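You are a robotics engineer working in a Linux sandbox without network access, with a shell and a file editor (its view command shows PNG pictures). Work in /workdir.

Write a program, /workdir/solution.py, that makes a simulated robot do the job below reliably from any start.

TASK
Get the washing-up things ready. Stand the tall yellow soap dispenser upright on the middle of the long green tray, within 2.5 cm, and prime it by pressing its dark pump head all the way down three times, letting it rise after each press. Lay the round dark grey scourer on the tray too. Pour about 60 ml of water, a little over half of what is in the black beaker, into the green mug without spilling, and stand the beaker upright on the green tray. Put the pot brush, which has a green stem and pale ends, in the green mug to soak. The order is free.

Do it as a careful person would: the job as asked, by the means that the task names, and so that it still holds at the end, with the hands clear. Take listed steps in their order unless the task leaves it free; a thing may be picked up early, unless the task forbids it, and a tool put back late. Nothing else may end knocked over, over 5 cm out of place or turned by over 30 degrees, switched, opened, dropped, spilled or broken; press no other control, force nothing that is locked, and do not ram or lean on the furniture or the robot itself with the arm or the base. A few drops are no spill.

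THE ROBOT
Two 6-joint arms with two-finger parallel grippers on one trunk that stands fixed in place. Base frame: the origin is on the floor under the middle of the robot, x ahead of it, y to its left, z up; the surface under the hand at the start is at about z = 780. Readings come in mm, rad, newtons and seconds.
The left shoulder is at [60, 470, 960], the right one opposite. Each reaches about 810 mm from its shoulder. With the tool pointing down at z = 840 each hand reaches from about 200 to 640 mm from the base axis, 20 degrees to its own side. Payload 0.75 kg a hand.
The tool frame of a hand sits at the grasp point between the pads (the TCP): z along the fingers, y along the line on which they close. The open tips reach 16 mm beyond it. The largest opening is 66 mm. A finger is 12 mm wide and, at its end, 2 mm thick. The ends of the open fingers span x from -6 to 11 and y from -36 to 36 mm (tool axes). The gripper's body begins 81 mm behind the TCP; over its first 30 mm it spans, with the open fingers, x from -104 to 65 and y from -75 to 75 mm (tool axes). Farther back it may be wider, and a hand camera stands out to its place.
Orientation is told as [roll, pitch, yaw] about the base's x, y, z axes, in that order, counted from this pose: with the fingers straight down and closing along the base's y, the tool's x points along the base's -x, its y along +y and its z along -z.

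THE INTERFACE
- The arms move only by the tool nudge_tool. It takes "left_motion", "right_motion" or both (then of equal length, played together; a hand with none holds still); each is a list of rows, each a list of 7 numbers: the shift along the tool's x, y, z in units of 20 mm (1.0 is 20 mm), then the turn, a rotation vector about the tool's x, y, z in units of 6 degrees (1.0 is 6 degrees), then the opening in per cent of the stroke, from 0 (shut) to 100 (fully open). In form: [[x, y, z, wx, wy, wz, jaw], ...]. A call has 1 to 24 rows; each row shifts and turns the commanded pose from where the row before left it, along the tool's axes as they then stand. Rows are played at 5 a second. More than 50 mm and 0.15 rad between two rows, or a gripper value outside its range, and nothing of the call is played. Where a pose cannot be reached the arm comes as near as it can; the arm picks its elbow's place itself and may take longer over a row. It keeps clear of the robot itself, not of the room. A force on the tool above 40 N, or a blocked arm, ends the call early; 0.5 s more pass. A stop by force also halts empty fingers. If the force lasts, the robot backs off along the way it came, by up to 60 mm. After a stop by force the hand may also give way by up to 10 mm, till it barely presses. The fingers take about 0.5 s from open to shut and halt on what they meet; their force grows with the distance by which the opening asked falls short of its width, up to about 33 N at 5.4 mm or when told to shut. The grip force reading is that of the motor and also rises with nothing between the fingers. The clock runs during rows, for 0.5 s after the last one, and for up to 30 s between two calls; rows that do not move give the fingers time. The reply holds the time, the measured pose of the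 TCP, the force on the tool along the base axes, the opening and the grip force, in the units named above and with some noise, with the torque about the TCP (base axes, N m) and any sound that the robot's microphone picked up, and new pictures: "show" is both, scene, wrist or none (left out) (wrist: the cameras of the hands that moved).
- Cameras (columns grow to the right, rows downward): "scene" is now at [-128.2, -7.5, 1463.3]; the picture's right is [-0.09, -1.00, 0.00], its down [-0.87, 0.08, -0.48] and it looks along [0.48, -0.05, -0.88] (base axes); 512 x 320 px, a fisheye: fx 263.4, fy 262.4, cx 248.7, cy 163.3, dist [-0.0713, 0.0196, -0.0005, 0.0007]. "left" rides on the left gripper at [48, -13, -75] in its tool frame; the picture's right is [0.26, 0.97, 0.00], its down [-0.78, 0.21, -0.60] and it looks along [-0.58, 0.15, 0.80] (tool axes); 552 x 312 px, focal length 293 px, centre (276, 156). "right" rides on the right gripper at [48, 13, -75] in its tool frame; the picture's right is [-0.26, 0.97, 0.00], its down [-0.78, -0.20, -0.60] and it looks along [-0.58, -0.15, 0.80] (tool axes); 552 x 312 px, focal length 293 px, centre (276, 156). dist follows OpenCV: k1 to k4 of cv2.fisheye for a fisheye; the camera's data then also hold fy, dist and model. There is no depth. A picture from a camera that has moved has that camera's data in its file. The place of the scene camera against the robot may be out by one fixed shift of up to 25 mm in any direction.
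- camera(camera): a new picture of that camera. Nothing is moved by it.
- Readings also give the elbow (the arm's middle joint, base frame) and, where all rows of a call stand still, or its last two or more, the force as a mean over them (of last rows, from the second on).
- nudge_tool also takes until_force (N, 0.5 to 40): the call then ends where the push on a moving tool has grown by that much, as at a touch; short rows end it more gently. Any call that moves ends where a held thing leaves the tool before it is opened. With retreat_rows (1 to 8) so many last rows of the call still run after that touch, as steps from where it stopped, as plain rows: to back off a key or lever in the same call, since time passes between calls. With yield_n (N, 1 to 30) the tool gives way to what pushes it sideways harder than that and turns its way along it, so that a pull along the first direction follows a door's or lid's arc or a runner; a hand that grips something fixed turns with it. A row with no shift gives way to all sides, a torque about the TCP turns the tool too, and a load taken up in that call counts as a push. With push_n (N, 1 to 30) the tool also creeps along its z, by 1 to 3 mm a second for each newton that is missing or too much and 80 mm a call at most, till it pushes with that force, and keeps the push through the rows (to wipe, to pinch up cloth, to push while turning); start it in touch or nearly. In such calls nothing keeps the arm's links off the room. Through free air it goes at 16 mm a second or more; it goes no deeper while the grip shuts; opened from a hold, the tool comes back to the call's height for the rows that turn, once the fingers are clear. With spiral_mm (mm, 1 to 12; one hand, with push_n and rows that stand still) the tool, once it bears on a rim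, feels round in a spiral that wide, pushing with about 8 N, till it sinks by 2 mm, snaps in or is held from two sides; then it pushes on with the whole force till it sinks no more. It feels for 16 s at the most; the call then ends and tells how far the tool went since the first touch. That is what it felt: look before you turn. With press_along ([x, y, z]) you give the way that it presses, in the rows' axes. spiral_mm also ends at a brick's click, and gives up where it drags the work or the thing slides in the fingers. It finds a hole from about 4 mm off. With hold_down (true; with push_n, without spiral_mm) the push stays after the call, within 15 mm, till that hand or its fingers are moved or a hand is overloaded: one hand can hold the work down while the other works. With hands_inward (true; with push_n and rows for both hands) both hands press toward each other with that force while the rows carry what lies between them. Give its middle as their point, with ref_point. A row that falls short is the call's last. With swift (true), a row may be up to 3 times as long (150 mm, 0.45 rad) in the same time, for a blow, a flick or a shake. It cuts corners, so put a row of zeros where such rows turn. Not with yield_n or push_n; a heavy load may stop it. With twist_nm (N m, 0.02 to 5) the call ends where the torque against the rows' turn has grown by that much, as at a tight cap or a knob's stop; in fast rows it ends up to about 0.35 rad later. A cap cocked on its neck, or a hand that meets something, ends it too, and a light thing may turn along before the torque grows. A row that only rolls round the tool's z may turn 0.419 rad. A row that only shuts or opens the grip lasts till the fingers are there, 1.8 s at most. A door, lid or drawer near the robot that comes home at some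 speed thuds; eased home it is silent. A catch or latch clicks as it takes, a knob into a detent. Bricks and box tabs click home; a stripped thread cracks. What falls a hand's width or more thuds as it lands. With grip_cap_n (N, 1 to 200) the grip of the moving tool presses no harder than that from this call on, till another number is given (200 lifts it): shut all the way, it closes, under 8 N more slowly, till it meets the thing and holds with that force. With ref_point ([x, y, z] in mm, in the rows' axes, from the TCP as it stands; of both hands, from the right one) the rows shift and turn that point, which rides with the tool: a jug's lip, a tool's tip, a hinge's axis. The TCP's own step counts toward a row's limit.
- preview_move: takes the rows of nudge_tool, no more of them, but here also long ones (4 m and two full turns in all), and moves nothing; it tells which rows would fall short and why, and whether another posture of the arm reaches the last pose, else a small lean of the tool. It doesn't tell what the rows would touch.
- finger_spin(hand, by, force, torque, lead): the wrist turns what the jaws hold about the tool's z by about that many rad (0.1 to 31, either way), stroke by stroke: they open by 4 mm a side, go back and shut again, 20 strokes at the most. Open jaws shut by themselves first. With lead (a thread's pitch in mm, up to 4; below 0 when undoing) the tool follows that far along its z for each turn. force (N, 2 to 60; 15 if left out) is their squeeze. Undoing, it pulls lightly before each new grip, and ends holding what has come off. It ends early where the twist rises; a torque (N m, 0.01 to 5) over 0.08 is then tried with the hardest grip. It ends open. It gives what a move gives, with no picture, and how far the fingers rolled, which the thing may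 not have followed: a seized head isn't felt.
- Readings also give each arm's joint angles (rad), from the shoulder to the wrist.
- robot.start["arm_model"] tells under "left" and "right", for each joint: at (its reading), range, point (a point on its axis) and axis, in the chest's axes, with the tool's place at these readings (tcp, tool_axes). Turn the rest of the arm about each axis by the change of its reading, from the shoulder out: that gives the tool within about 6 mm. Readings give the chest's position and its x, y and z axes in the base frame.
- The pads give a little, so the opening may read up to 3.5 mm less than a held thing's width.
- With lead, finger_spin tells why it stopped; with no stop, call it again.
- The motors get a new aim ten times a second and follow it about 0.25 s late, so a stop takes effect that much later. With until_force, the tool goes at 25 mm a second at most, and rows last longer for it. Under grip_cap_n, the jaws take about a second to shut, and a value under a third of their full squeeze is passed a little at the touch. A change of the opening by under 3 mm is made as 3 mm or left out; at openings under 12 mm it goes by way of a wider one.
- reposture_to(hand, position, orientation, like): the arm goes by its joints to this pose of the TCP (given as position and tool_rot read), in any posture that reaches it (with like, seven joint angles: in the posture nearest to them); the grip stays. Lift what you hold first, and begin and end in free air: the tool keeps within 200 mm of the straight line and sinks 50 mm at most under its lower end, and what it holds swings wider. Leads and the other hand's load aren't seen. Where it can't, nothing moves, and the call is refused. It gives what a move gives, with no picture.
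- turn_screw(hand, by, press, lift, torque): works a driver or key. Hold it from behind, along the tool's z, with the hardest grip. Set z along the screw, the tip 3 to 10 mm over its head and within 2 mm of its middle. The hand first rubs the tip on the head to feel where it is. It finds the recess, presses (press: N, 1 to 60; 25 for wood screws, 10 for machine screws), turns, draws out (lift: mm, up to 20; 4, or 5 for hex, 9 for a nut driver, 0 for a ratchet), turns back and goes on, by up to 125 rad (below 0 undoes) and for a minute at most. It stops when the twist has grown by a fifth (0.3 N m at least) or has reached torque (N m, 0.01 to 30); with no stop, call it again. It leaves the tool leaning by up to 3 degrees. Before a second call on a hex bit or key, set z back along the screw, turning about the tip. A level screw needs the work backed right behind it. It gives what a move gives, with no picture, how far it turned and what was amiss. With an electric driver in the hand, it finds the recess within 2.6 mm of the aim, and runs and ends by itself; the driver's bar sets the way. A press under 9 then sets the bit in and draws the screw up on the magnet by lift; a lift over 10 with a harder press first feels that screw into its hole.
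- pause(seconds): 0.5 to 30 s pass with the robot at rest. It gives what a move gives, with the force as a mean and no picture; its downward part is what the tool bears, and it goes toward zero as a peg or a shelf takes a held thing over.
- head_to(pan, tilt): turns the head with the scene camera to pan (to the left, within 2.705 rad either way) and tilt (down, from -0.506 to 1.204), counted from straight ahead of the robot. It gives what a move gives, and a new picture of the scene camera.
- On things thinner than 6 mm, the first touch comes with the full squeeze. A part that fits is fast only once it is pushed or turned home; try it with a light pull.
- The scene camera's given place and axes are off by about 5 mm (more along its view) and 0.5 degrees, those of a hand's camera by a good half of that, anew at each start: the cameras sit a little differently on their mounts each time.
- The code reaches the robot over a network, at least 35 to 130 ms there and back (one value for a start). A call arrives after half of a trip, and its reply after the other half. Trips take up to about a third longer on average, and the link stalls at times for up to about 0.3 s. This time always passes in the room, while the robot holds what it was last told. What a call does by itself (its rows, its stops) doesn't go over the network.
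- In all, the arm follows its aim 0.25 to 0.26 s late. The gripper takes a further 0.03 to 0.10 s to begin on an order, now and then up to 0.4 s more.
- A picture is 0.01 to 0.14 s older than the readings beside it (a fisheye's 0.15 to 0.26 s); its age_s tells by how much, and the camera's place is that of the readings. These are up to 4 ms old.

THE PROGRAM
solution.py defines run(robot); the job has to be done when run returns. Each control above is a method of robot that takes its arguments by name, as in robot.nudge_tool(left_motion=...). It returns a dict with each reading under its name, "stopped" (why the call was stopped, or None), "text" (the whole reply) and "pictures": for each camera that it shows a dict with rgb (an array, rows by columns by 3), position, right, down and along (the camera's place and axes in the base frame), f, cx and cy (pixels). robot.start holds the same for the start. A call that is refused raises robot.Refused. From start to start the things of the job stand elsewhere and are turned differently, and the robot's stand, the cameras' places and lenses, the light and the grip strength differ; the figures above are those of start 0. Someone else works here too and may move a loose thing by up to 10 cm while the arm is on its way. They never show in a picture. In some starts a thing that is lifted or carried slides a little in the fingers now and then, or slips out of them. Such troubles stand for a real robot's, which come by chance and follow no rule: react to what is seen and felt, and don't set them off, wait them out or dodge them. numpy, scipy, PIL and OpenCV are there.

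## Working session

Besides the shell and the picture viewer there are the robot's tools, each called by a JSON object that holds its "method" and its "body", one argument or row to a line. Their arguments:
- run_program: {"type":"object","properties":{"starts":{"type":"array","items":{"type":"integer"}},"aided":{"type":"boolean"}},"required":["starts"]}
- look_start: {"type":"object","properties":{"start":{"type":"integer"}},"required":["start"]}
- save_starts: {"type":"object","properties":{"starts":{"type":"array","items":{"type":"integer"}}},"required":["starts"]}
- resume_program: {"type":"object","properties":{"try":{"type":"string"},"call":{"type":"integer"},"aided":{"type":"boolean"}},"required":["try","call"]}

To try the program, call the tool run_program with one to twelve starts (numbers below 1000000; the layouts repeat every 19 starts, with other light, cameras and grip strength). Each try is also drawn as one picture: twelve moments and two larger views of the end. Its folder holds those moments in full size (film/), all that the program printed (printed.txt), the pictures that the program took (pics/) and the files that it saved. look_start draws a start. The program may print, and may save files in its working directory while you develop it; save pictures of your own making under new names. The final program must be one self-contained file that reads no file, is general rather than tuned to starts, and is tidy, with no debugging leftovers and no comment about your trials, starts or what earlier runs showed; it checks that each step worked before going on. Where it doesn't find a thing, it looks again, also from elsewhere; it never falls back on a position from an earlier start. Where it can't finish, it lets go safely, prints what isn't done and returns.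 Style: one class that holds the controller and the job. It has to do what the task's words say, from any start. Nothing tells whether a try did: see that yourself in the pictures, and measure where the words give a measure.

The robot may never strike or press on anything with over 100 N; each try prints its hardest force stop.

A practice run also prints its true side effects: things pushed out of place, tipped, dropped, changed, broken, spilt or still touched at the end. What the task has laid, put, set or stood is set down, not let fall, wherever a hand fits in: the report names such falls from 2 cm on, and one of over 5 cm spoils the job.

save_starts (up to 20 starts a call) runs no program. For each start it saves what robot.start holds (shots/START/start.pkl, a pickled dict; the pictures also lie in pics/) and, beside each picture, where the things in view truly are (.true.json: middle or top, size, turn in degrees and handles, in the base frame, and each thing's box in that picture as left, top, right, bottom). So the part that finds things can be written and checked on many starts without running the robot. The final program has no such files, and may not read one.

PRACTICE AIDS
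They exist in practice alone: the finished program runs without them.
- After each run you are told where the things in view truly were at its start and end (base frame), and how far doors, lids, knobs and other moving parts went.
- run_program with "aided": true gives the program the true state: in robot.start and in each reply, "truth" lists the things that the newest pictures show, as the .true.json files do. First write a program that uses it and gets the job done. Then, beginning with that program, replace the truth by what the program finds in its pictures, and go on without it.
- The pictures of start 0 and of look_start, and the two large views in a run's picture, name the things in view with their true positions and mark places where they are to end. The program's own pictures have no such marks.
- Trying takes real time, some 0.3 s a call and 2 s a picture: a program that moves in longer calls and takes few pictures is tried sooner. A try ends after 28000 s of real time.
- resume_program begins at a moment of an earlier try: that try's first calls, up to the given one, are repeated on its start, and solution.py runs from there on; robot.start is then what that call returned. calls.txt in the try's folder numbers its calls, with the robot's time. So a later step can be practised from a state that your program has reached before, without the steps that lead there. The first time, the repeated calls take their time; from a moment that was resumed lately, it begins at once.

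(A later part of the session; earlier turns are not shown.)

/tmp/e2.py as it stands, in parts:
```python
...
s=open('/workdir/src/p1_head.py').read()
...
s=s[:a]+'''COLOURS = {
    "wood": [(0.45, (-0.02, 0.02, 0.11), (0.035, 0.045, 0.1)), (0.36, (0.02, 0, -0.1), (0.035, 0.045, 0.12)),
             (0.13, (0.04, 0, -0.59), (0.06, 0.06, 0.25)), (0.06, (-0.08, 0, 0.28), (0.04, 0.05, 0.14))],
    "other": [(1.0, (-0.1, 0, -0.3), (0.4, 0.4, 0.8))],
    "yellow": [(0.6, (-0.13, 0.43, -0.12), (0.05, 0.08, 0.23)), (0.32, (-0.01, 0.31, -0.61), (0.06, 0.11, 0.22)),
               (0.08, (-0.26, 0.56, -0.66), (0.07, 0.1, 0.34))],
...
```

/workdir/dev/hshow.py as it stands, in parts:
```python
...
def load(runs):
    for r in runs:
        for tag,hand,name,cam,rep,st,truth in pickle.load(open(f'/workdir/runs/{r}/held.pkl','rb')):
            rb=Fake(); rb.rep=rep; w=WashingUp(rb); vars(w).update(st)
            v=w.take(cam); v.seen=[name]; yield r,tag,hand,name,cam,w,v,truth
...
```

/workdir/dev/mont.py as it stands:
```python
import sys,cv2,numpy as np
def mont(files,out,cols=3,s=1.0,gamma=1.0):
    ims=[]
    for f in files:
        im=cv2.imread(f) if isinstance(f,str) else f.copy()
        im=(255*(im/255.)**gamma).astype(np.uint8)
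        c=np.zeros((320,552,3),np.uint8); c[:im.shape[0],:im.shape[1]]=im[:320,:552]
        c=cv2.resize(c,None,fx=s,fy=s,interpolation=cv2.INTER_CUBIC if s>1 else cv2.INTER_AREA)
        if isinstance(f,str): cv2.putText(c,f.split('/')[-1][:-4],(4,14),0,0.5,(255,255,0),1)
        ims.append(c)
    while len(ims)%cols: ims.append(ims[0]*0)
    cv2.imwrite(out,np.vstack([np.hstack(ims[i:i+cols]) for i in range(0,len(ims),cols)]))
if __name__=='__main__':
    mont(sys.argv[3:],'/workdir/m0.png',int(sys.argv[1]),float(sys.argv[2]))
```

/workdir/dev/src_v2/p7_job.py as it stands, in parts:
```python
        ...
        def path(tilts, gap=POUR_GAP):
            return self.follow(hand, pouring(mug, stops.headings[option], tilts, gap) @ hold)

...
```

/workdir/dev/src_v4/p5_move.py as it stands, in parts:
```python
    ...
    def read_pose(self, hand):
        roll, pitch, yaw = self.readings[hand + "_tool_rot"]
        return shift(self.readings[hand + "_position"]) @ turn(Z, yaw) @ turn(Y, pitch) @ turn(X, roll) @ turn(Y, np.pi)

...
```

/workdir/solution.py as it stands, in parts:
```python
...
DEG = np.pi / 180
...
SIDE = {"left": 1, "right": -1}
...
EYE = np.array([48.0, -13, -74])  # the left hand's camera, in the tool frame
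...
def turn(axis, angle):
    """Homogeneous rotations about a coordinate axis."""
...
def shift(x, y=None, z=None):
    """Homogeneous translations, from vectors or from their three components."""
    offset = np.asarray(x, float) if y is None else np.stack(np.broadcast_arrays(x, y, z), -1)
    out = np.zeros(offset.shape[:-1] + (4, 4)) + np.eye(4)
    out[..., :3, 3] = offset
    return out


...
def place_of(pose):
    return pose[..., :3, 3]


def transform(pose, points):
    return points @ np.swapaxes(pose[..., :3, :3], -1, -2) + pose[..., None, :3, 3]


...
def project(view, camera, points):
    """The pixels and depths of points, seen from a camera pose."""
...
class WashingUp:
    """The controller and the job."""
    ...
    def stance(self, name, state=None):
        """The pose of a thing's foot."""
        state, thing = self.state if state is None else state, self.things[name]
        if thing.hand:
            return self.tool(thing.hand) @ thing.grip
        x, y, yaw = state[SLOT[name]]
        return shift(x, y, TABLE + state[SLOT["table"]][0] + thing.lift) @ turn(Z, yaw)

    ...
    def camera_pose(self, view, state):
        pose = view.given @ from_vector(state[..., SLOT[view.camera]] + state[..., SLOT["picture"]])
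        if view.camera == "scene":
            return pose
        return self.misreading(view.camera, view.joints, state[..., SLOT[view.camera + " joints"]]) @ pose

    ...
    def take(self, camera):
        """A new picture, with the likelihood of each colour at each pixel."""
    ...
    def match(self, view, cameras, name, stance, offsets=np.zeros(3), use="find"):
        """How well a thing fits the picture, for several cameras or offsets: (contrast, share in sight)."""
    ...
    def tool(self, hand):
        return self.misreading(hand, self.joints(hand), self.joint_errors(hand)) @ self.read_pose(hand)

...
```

View /workdir/m0.png

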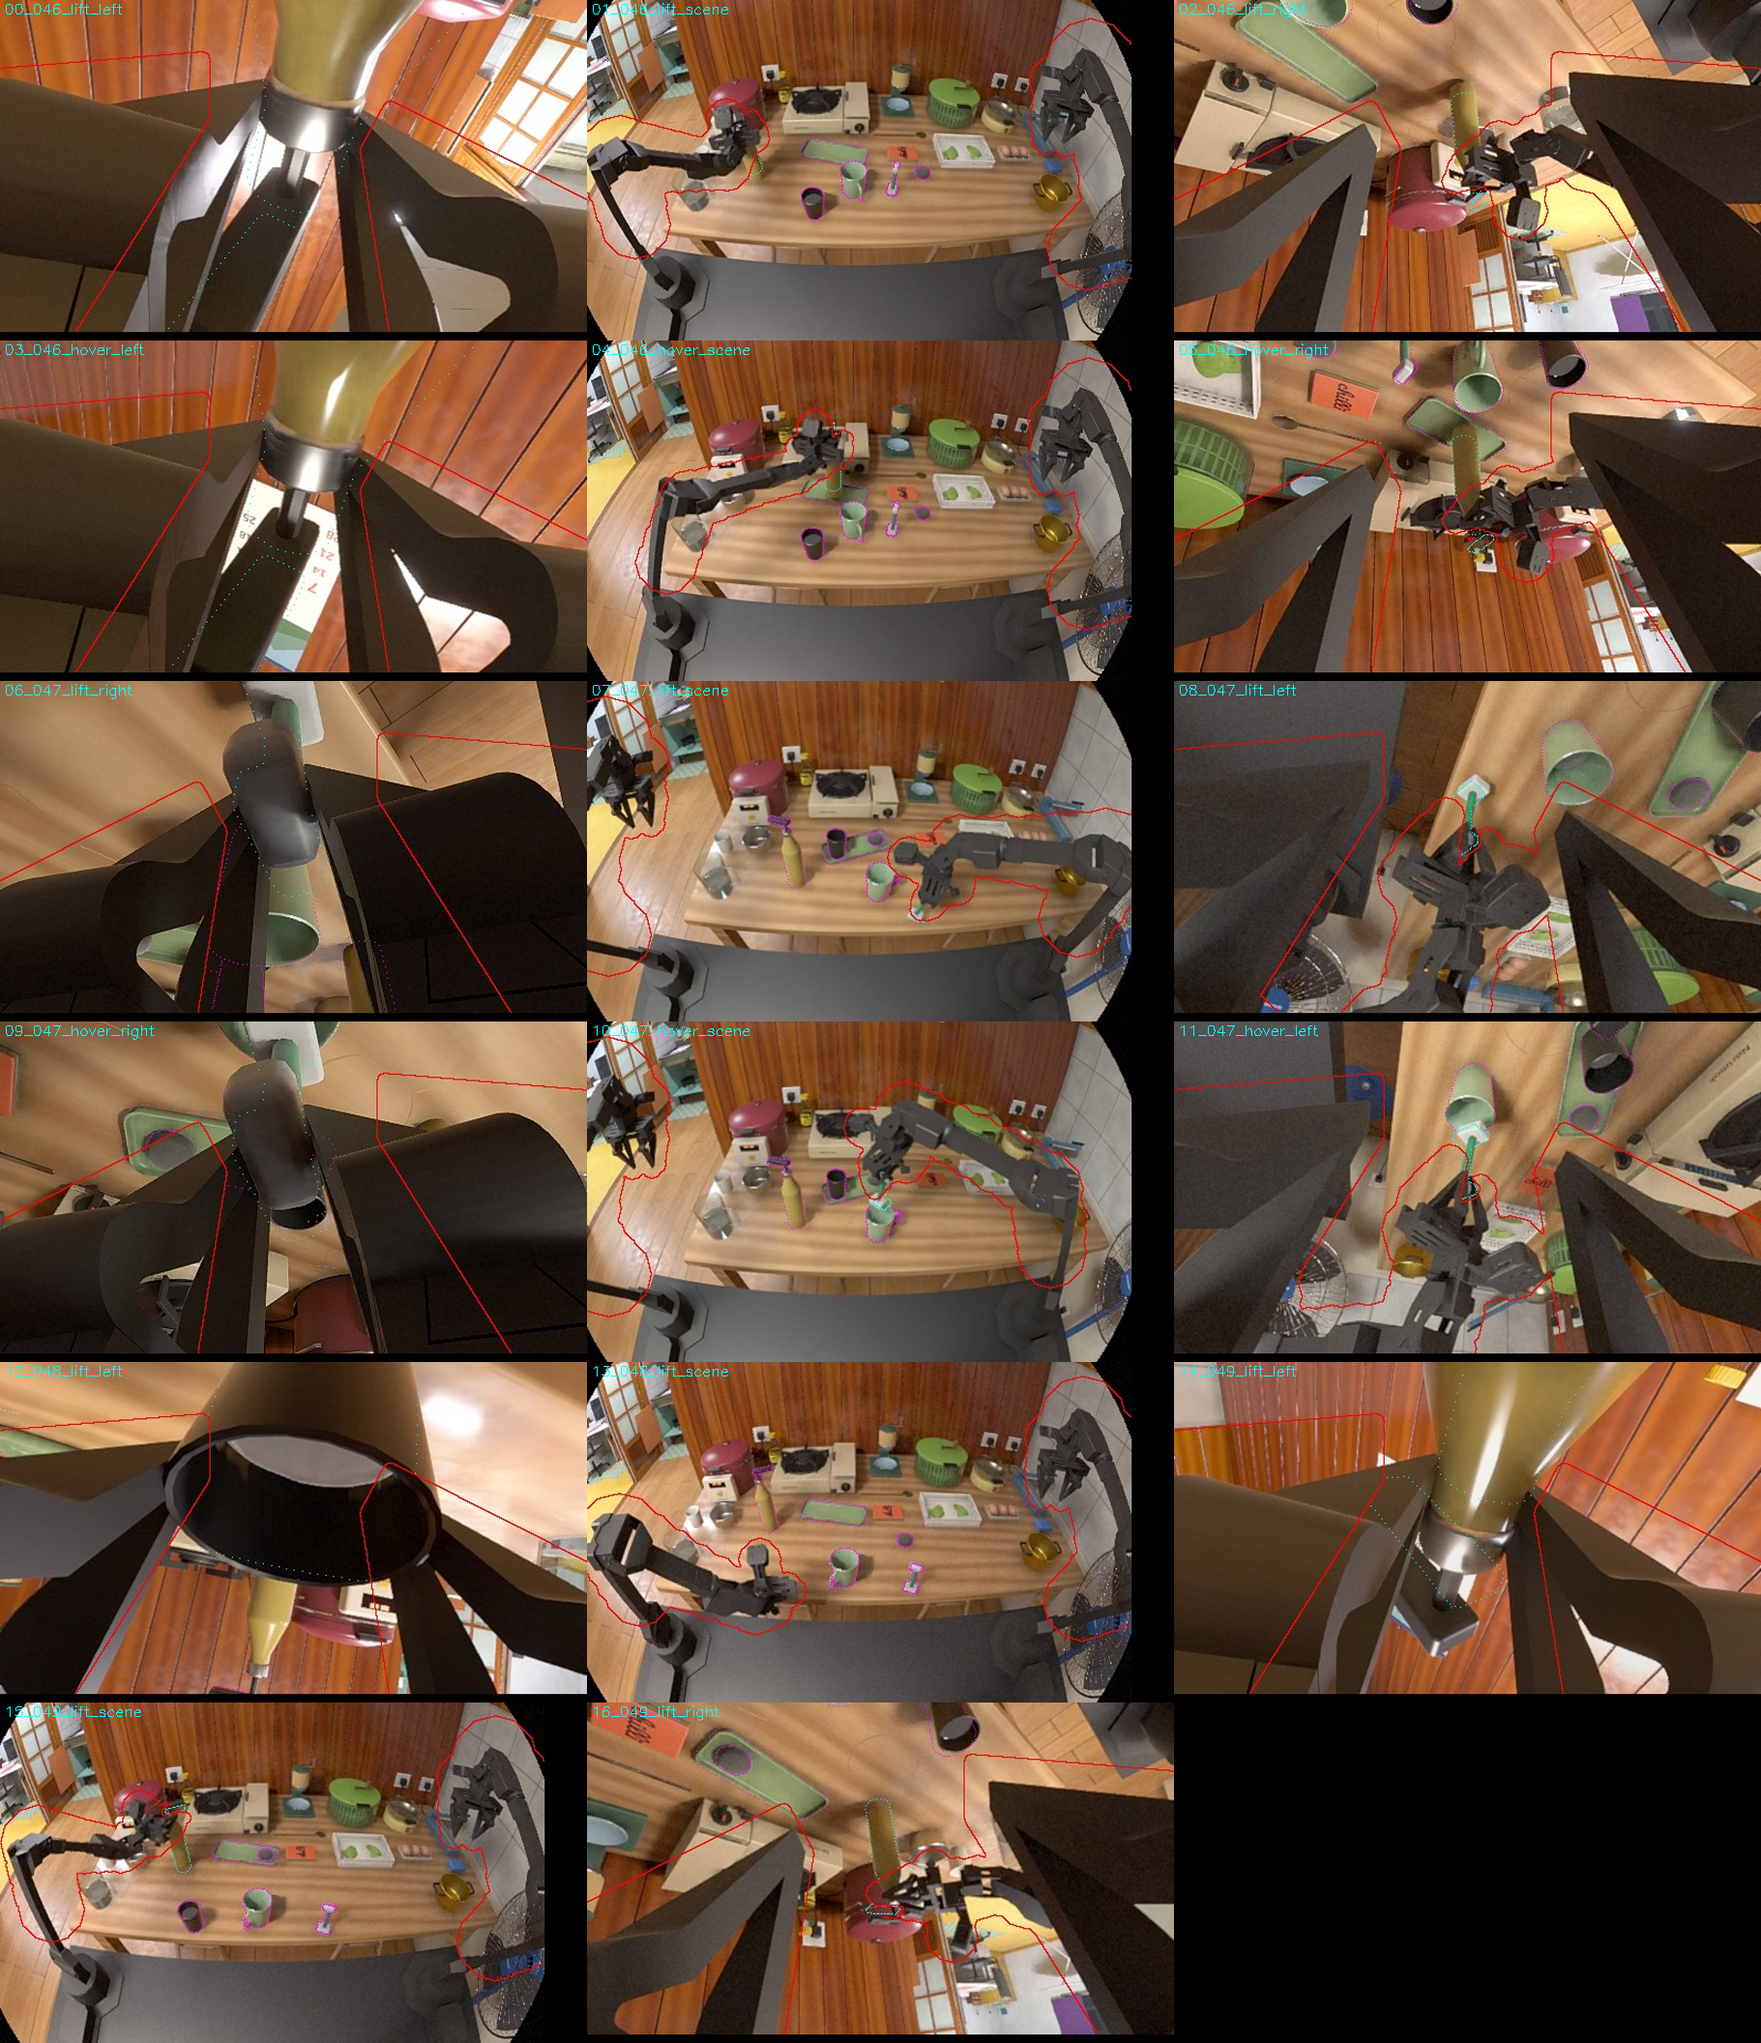

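```bash
cd /workdir; cat > dev/pics.py <<'EOF'
"""iterate logged pictures with the state after them"""
import pickle,glob
exec(open('/workdir/solution.py').read().split('# ---- development')[0])
np.set_printoptions(precision=1,suppress=True,linewidth=200)
class Fake:
    start={}; Refused=Exception
    def camera(s,camera): return s.rep
def logged(runs,want=lambda n,cam,w,T:True):
    for r in runs:
        calls,pics=pickle.load(open(f'{r}/log.pkl','rb'))
        for n,cam,rep,readings,state,doubt,things in pics:
            rb=Fake(); rb.rep=rep; w=WashingUp(rb); w.readings=readings; w.state=state; w.doubt=doubt
            w.things={k:SimpleNamespace(**t) for k,t in things.items()}; w.relief=w.relief
            T={t['name']:t for t in rep.get('truth',[])}
            if want(n,cam,w,T):
                w.wood['scene']=np.array([.36,0,4.7]); yield r,n,cam,w,w.take(cam),T
EOF
cat > dev/bside.py <<'EOF'
exec(open('/workdir/dev/pics.py').read())
import os
os.makedirs('/tmp/h',exist_ok=True)
for f in glob.glob('/tmp/h/*'): os.remove(f)
def want(n,cam,w,T):
    if cam=='scene' or 'pot brush' not in T or 'brush' not in w.things or w.things['brush'].hand or w.things['brush'].lift: return False
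    t=T['pot brush']; eye=place_of(w.tool(cam)@shift(EYE*[1,SIDE[cam],1])); d=eye-np.array(t['centre']); y=t['yaw']*DEG
    return np.linalg.norm(d)<290 and abs(d[0]*np.cos(y)+d[1]*np.sin(y))<0.45*np.hypot(*d[:2]) and d[2]<.8*np.linalg.norm(d)
k=0
for r,n,cam,w,v,T in logged(sorted(glob.glob('/workdir/runs/041_*')+glob.glob('/workdir/runs/024_*')),want):
    c=w.camera_pose(v,w.state); st=shift(place_of(w.stance('brush')))@turn(Z,T['pot brush']['yaw']*DEG)
    m=w.match(v,c,'brush',st)
    if m[1]<.95: continue
    # rectify onto the brush's xz plane
    xs,zs=np.meshgrid(np.arange(-40,40,.25),np.arange(135,-15,-.25)); P=transform(st,np.stack([xs,0*xs,zs],-1).reshape(-1,3))
    u,_=project(v,c,P); im=cv2.remap(np.uint8(255*(v.rgb[...,::-1]/255)**.8),np.float32(u.reshape(*xs.shape,2)),None,cv2.INTER_CUBIC)
    for x in(-20,-10,0,10,20): im[::6,int((x+40)*4)]=(0,0,255) if x==0 else (255,255,0)
    for z in(0,18,60,103,118): im[int((135-z)*4),::6]=(255,255,0)
    cv2.imwrite(f'/tmp/h/{r[-5:]}_{n}.png',im); k+=1
    if k>=6: break
print(k)
EOF
export OMP_NUM_THREADS=1; python3 dev/bside.py && python3 dev/mont.py 6 1 /tmp/h/*.png
```

```text
0[ WARN:0@0.010] global loadsave.cpp:275 findDecoder imread_('/tmp/h/*.png'): can't open/read file: check file path/integrity
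Traceback (most recent call last):
  File "/workdir/dev/mont.py", line 14, in <module>
    mont(sys.argv[3:],'/workdir/m0.png',int(sys.argv[1]),float(sys.argv[2]))
    ~~~~^^^^^^^^^^^^^^^^^^^^^^^^^^^^^^^^^^^^^^^^^^^^^^^^^^^^^^^^^^^^^^^^^^^^
  File "/workdir/dev/mont.py", line 6, in mont
    im=(255*(im/255.)**gamma).astype(np.uint8)
             ~~^~~~~
TypeError: unsupported operand type(s) for /: 'NoneType' and 'float'
```

View /workdir/m0.png

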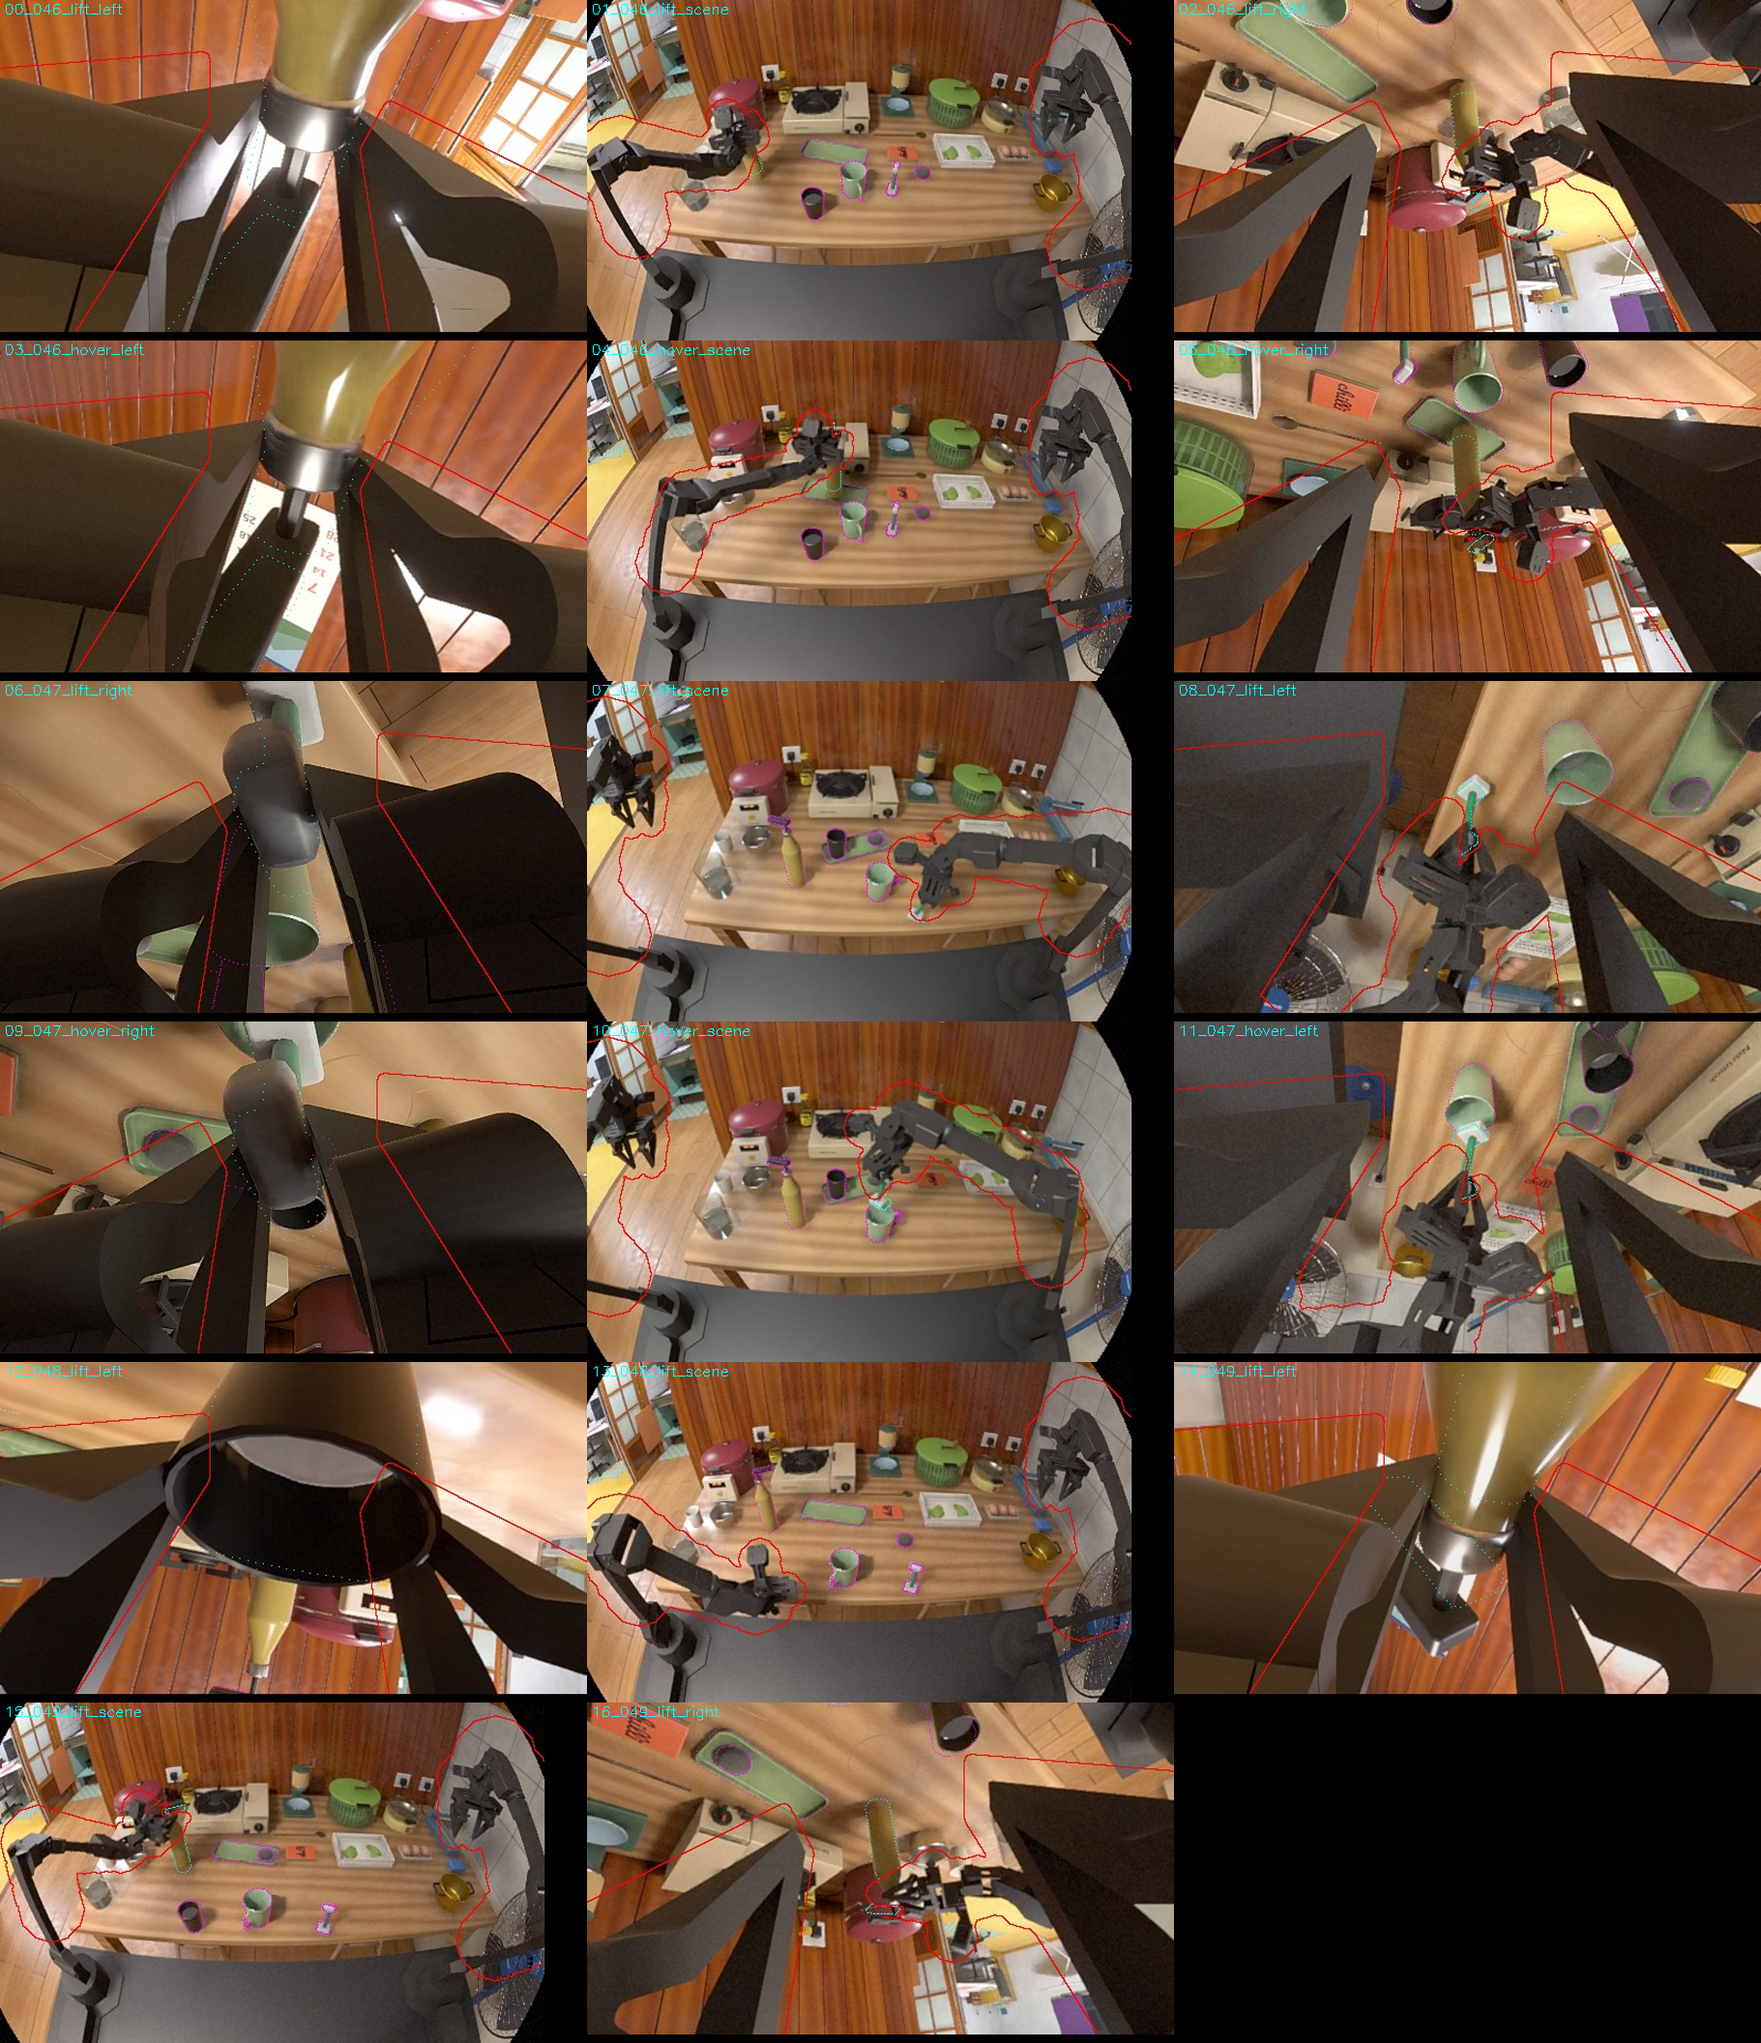

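```bash
cd /workdir; rm -f m0.png; sed -i 's/np.linalg.norm(d)<290 and abs(d\[0\]\*np.cos(y)+d\[1\]\*np.sin(y))<0.45/np.linalg.norm(d)<380 and abs(d[0]*np.cos(y)+d[1]*np.sin(y))<0.55/; s/if m\[1\]<.95/if m[1]<.85/' dev/bside.py; sed -i "s#glob.glob('/workdir/runs/024_\*')#glob.glob('/workdir/runs/02[134]_*')#" dev/bside.py; export OMP_NUM_THREADS=1; python3 dev/bside.py && python3 dev/mont.py 6 0.9 /tmp/h/*.png; ls -la m0.png
```

```text
1
-rw-r--r-- 1 agent agent 92653 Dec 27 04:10 m0.png
```

```bash
cd /workdir; rm -f m0.png; sed -i 's/np.linalg.norm(d)<380 and abs(d\[0\]\*np.cos(y)+d\[1\]\*np.sin(y))<0.55\*np.hypot(\*d\[:2\]) and d\[2\]<.8/np.linalg.norm(d)<480 and abs(d[0]*np.cos(y)+d[1]*np.sin(y))<0.7*np.hypot(*d[:2]) and d[2]<.86/' dev/bside.py; export OMP_NUM_THREADS=1; python3 dev/bside.py && python3 dev/mont.py 6 0.8 /tmp/h/*.png; ls -la m0.png
```

```text
6
-rw-r--r-- 1 agent agent 435120 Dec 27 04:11 m0.png
```

View /workdir/m0.png

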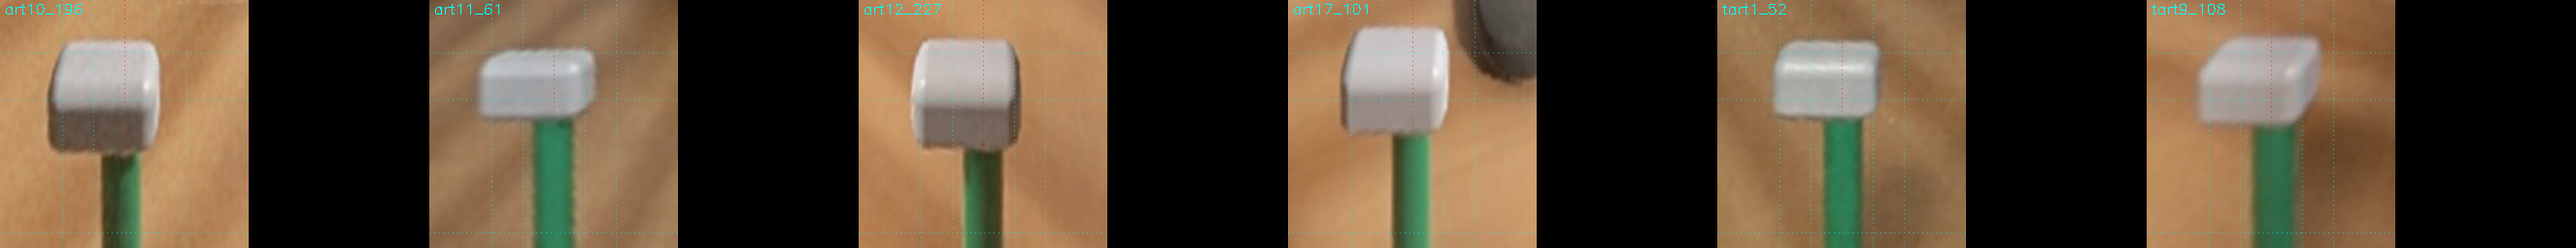

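```bash
cd /workdir; cat > dev/bholds.py <<'EOF'
exec(open('/workdir/dev/pics.py').read())
import sys,os
for r in sorted(sum([glob.glob('runs/'+a+'_*') for a in sys.argv[1:]],[])):
    if not os.path.exists(r+'/log.pkl'): continue
    calls,pics=pickle.load(open(f'{r}/log.pkl','rb')); w=WashingUp(SimpleNamespace(start={})); cur=None; T={}
    for i,(k,kw,rep) in enumerate(calls,1):
        T.update({t['name']:t for t in rep.get('truth',[])})
        if k!='nudge_tool' or 'pot brush' not in T: continue
        h='left' if 'left_motion' in kw else 'right'; w.readings=rep; jaw=kw[h+'_motion'][-1][6]; P=w.read_pose(h); b=T['pot brush']; m=T['tea mug']
        if cur is None and jaw==0 and 8<rep[h+'_width']<19 and np.linalg.norm(P[:2,3]-b['centre'][:2])<30:
            az=np.arctan2(P[0,1]*-1,P[1,1]); cur=dict(h=h,i=i,dip=np.arcsin(-P[2,2])/DEG,w=rep[h+'_width'],rel=(b['yaw']-az/DEG+90)%360-90,t=[],m=np.array(m['centre']),mt=0,ws=[])
        elif cur and h==cur['h']:
            if jaw>0:
                print(r[5:],h[0],'dip %.0f rel %.0f w'%(cur['dip'],cur['rel']),cur['w'],min(cur['ws']),'tilt',cur['t'][:5],cur['t'][-1],'mug',np.array(m['centre'])-cur['m'],cur['mt']); cur=None
            else: cur['t'].append(b.get('tilt',0)); cur['mt']=max(cur['mt'],m.get('tilt',0)); cur['ws'].append(rep[h+'_width'])
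EOF
python3 dev/bholds.py 020 021 023 024 025 041
```

```text
020_start3 r dip 64 rel 179 w 14.9 14.9 tilt [2, 2, 2, 1, 1] 0 mug [0. 0. 0.] 0
020_start4 r dip 37 rel 182 w 14.8 14.8 tilt [0, 0, 0, 0, 0] 0 mug [0. 0. 0.] 0
020_start5 r dip 77 rel 175 w 15.0 15.0 tilt [1, 0, 1, 1, 1] 0 mug [0. 0. 0.] 0
020_start6 r dip 33 rel 176 w 15.0 14.7 tilt [0, 0, 0, 1, 1] 0 mug [0. 0. 0.] 0
020_start7 r dip 79 rel 180 w 15.0 14.7 tilt [1, 1, 1, 1, 1] 0 mug [20. -4.  0.] 86
020_start8 r dip 38 rel -1 w 15.0 15.0 tilt [1, 2, 1, 1, 1] 0 mug [0. 2. 0.] 0
021_start11 r dip 79 rel 177 w 12.2 12.2 tilt [0, 0, 0, 0, 0] 1 mug [0. 0. 0.] 0
021_start5 r dip 77 rel 175 w 12.0 12.0 tilt [0, 1, 1, 1, 1] 1 mug [0. 0. 0.] 0
021_start6 r dip 36 rel 176 w 14.7 14.7 tilt [1, 1, 1, 1, 1] 1 mug [0. 0. 0.] 0
021_start7 r dip 79 rel 181 w 11.9 11.9 tilt [1, 1, 1, 1, 1] 0 mug [0. 0. 0.] 0
023_start10 r dip 78 rel 0 w 12.0 12.0 tilt [1, 2, 1, 1, 0] 1 mug [0. 1. 0.] 0
023_start12 r dip 41 rel 175 w 14.7 14.7 tilt [1, 12, 9, 1, 1] 0 mug [-1.  0.  0.] 0
023_start13 r dip 36 rel 1 w 12.6 12.6 tilt [0, 8, 5, 0, 0] 0 mug [0. 0. 0.] 0
023_start14 r dip 80 rel 3 w 12.2 12.2 tilt [0, 0, 0, 0, 0] 1 mug [-1.  0.  0.] 0
023_start15 l dip 53 rel 4 w 12.9 12.7 tilt [1, 2, 2, 1, 1] 1 mug [0. 0. 0.] 0
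023_start16 r dip 65 rel -5 w 12.4 12.4 tilt [1, 1, 1, 1, 1] 1 mug [0. 0. 0.] 0
023_start17 r dip 79 rel -1 w 11.8 11.8 tilt [0, 2, 1, 1, 1] 0 mug [0. 0. 0.] 0
023_start9 l dip 35 rel 175 w 15.0 15.0 tilt [0, 0, 0, 0, 0] 1 mug [0. 0. 0.] 0
024_start0 r dip 78 rel 176 w 12.1 12.1 tilt [0, 0, 1, 0, 1] 1 mug [-1. -1.  0.] 0
024_start1 r dip 68 rel 1 w 12.5 12.5 tilt [1, 1, 1, 1, 1] 0 mug [0. 0. 0.] 0
024_start10 r dip 78 rel 1 w 12.0 12.0 tilt [1, 1, 1, 1, 1] 0 mug [0. 0. 0.] 0
024_start11 r dip 79 rel 176 w 12.1 12.1 tilt [0, 0, 1, 1, 1] 0 mug [0. 0. 0.] 0
024_start12 r dip 69 rel 176 w 12.5 12.5 tilt [1, 1, 1, 0, 1] 1 mug [0. 0. 0.] 0
024_start14 r dip 80 rel 5 w 12.2 12.2 tilt [0, 0, 0, 0, 1] 0 mug [0. 0. 0.] 0
024_start18 r dip 65 rel -3 w 12.4 12.4 tilt [2, 2, 2, 2, 2] 1 mug [0. 0. 0.] 0
024_start2 r dip 66 rel 179 w 12.3 12.3 tilt [2, 2, 1, 1, 1] 1 mug [0. 0. 0.] 0
024_start7 r dip 79 rel 182 w 12.2 12.2 tilt [1, 1, 0, 1, 1] 0 mug [0. 0. 0.] 0
041_start22 r dip 66 rel 181 w 12.2 12.2 tilt [2, 2, 2, 2, 1] 1 mug [0. 0. 0.] 0
041_start23 r dip 53 rel 180 w 14.7 14.7 tilt [2, 3, 2, 2, 2] 1 mug [0. 0. 0.] 0
041_start24 r dip 77 rel 176 w 12.3 12.3 tilt [0, 0, 0, 0, 0] 1 mug [0. 0. 0.] 0
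041_start25 r dip 35 rel 177 w 14.9 14.9 tilt [1, 1, 3, 4, 4] 2 mug [2. 2. 0.] 0
041_start26 r dip 79 rel 181 w 12.2 11.5 tilt [1, 1, 1, 1, 1] 0 mug [0. 0. 0.] 0
041_start27 r dip 41 rel -1 w 12.8 12.8 tilt [2, 2, 4, 2, 2] 2 mug [0. 2. 0.] 0
041_start30 r dip 79 rel 176 w 12.4 12.4 tilt [1, 0, 0, 0, 0] 2 mug [0. 0. 0.] 0
041_start33 r dip 80 rel 3 w 11.9 12.2 tilt [8, 7, 8, 11, 11] 8 mug [7. 7. 0.] 14
041_start33 r dip 37 rel -4 w 11.0 9.7 tilt [18, 18, 18, 17, 15] 15 mug [ 41. -11.   2.] 56
041_start33 r dip 37 rel 4 w 13.9 10.1 tilt [9, 8, 7, 9, 9] 5 mug [ -23. -105.    0.] 1
```

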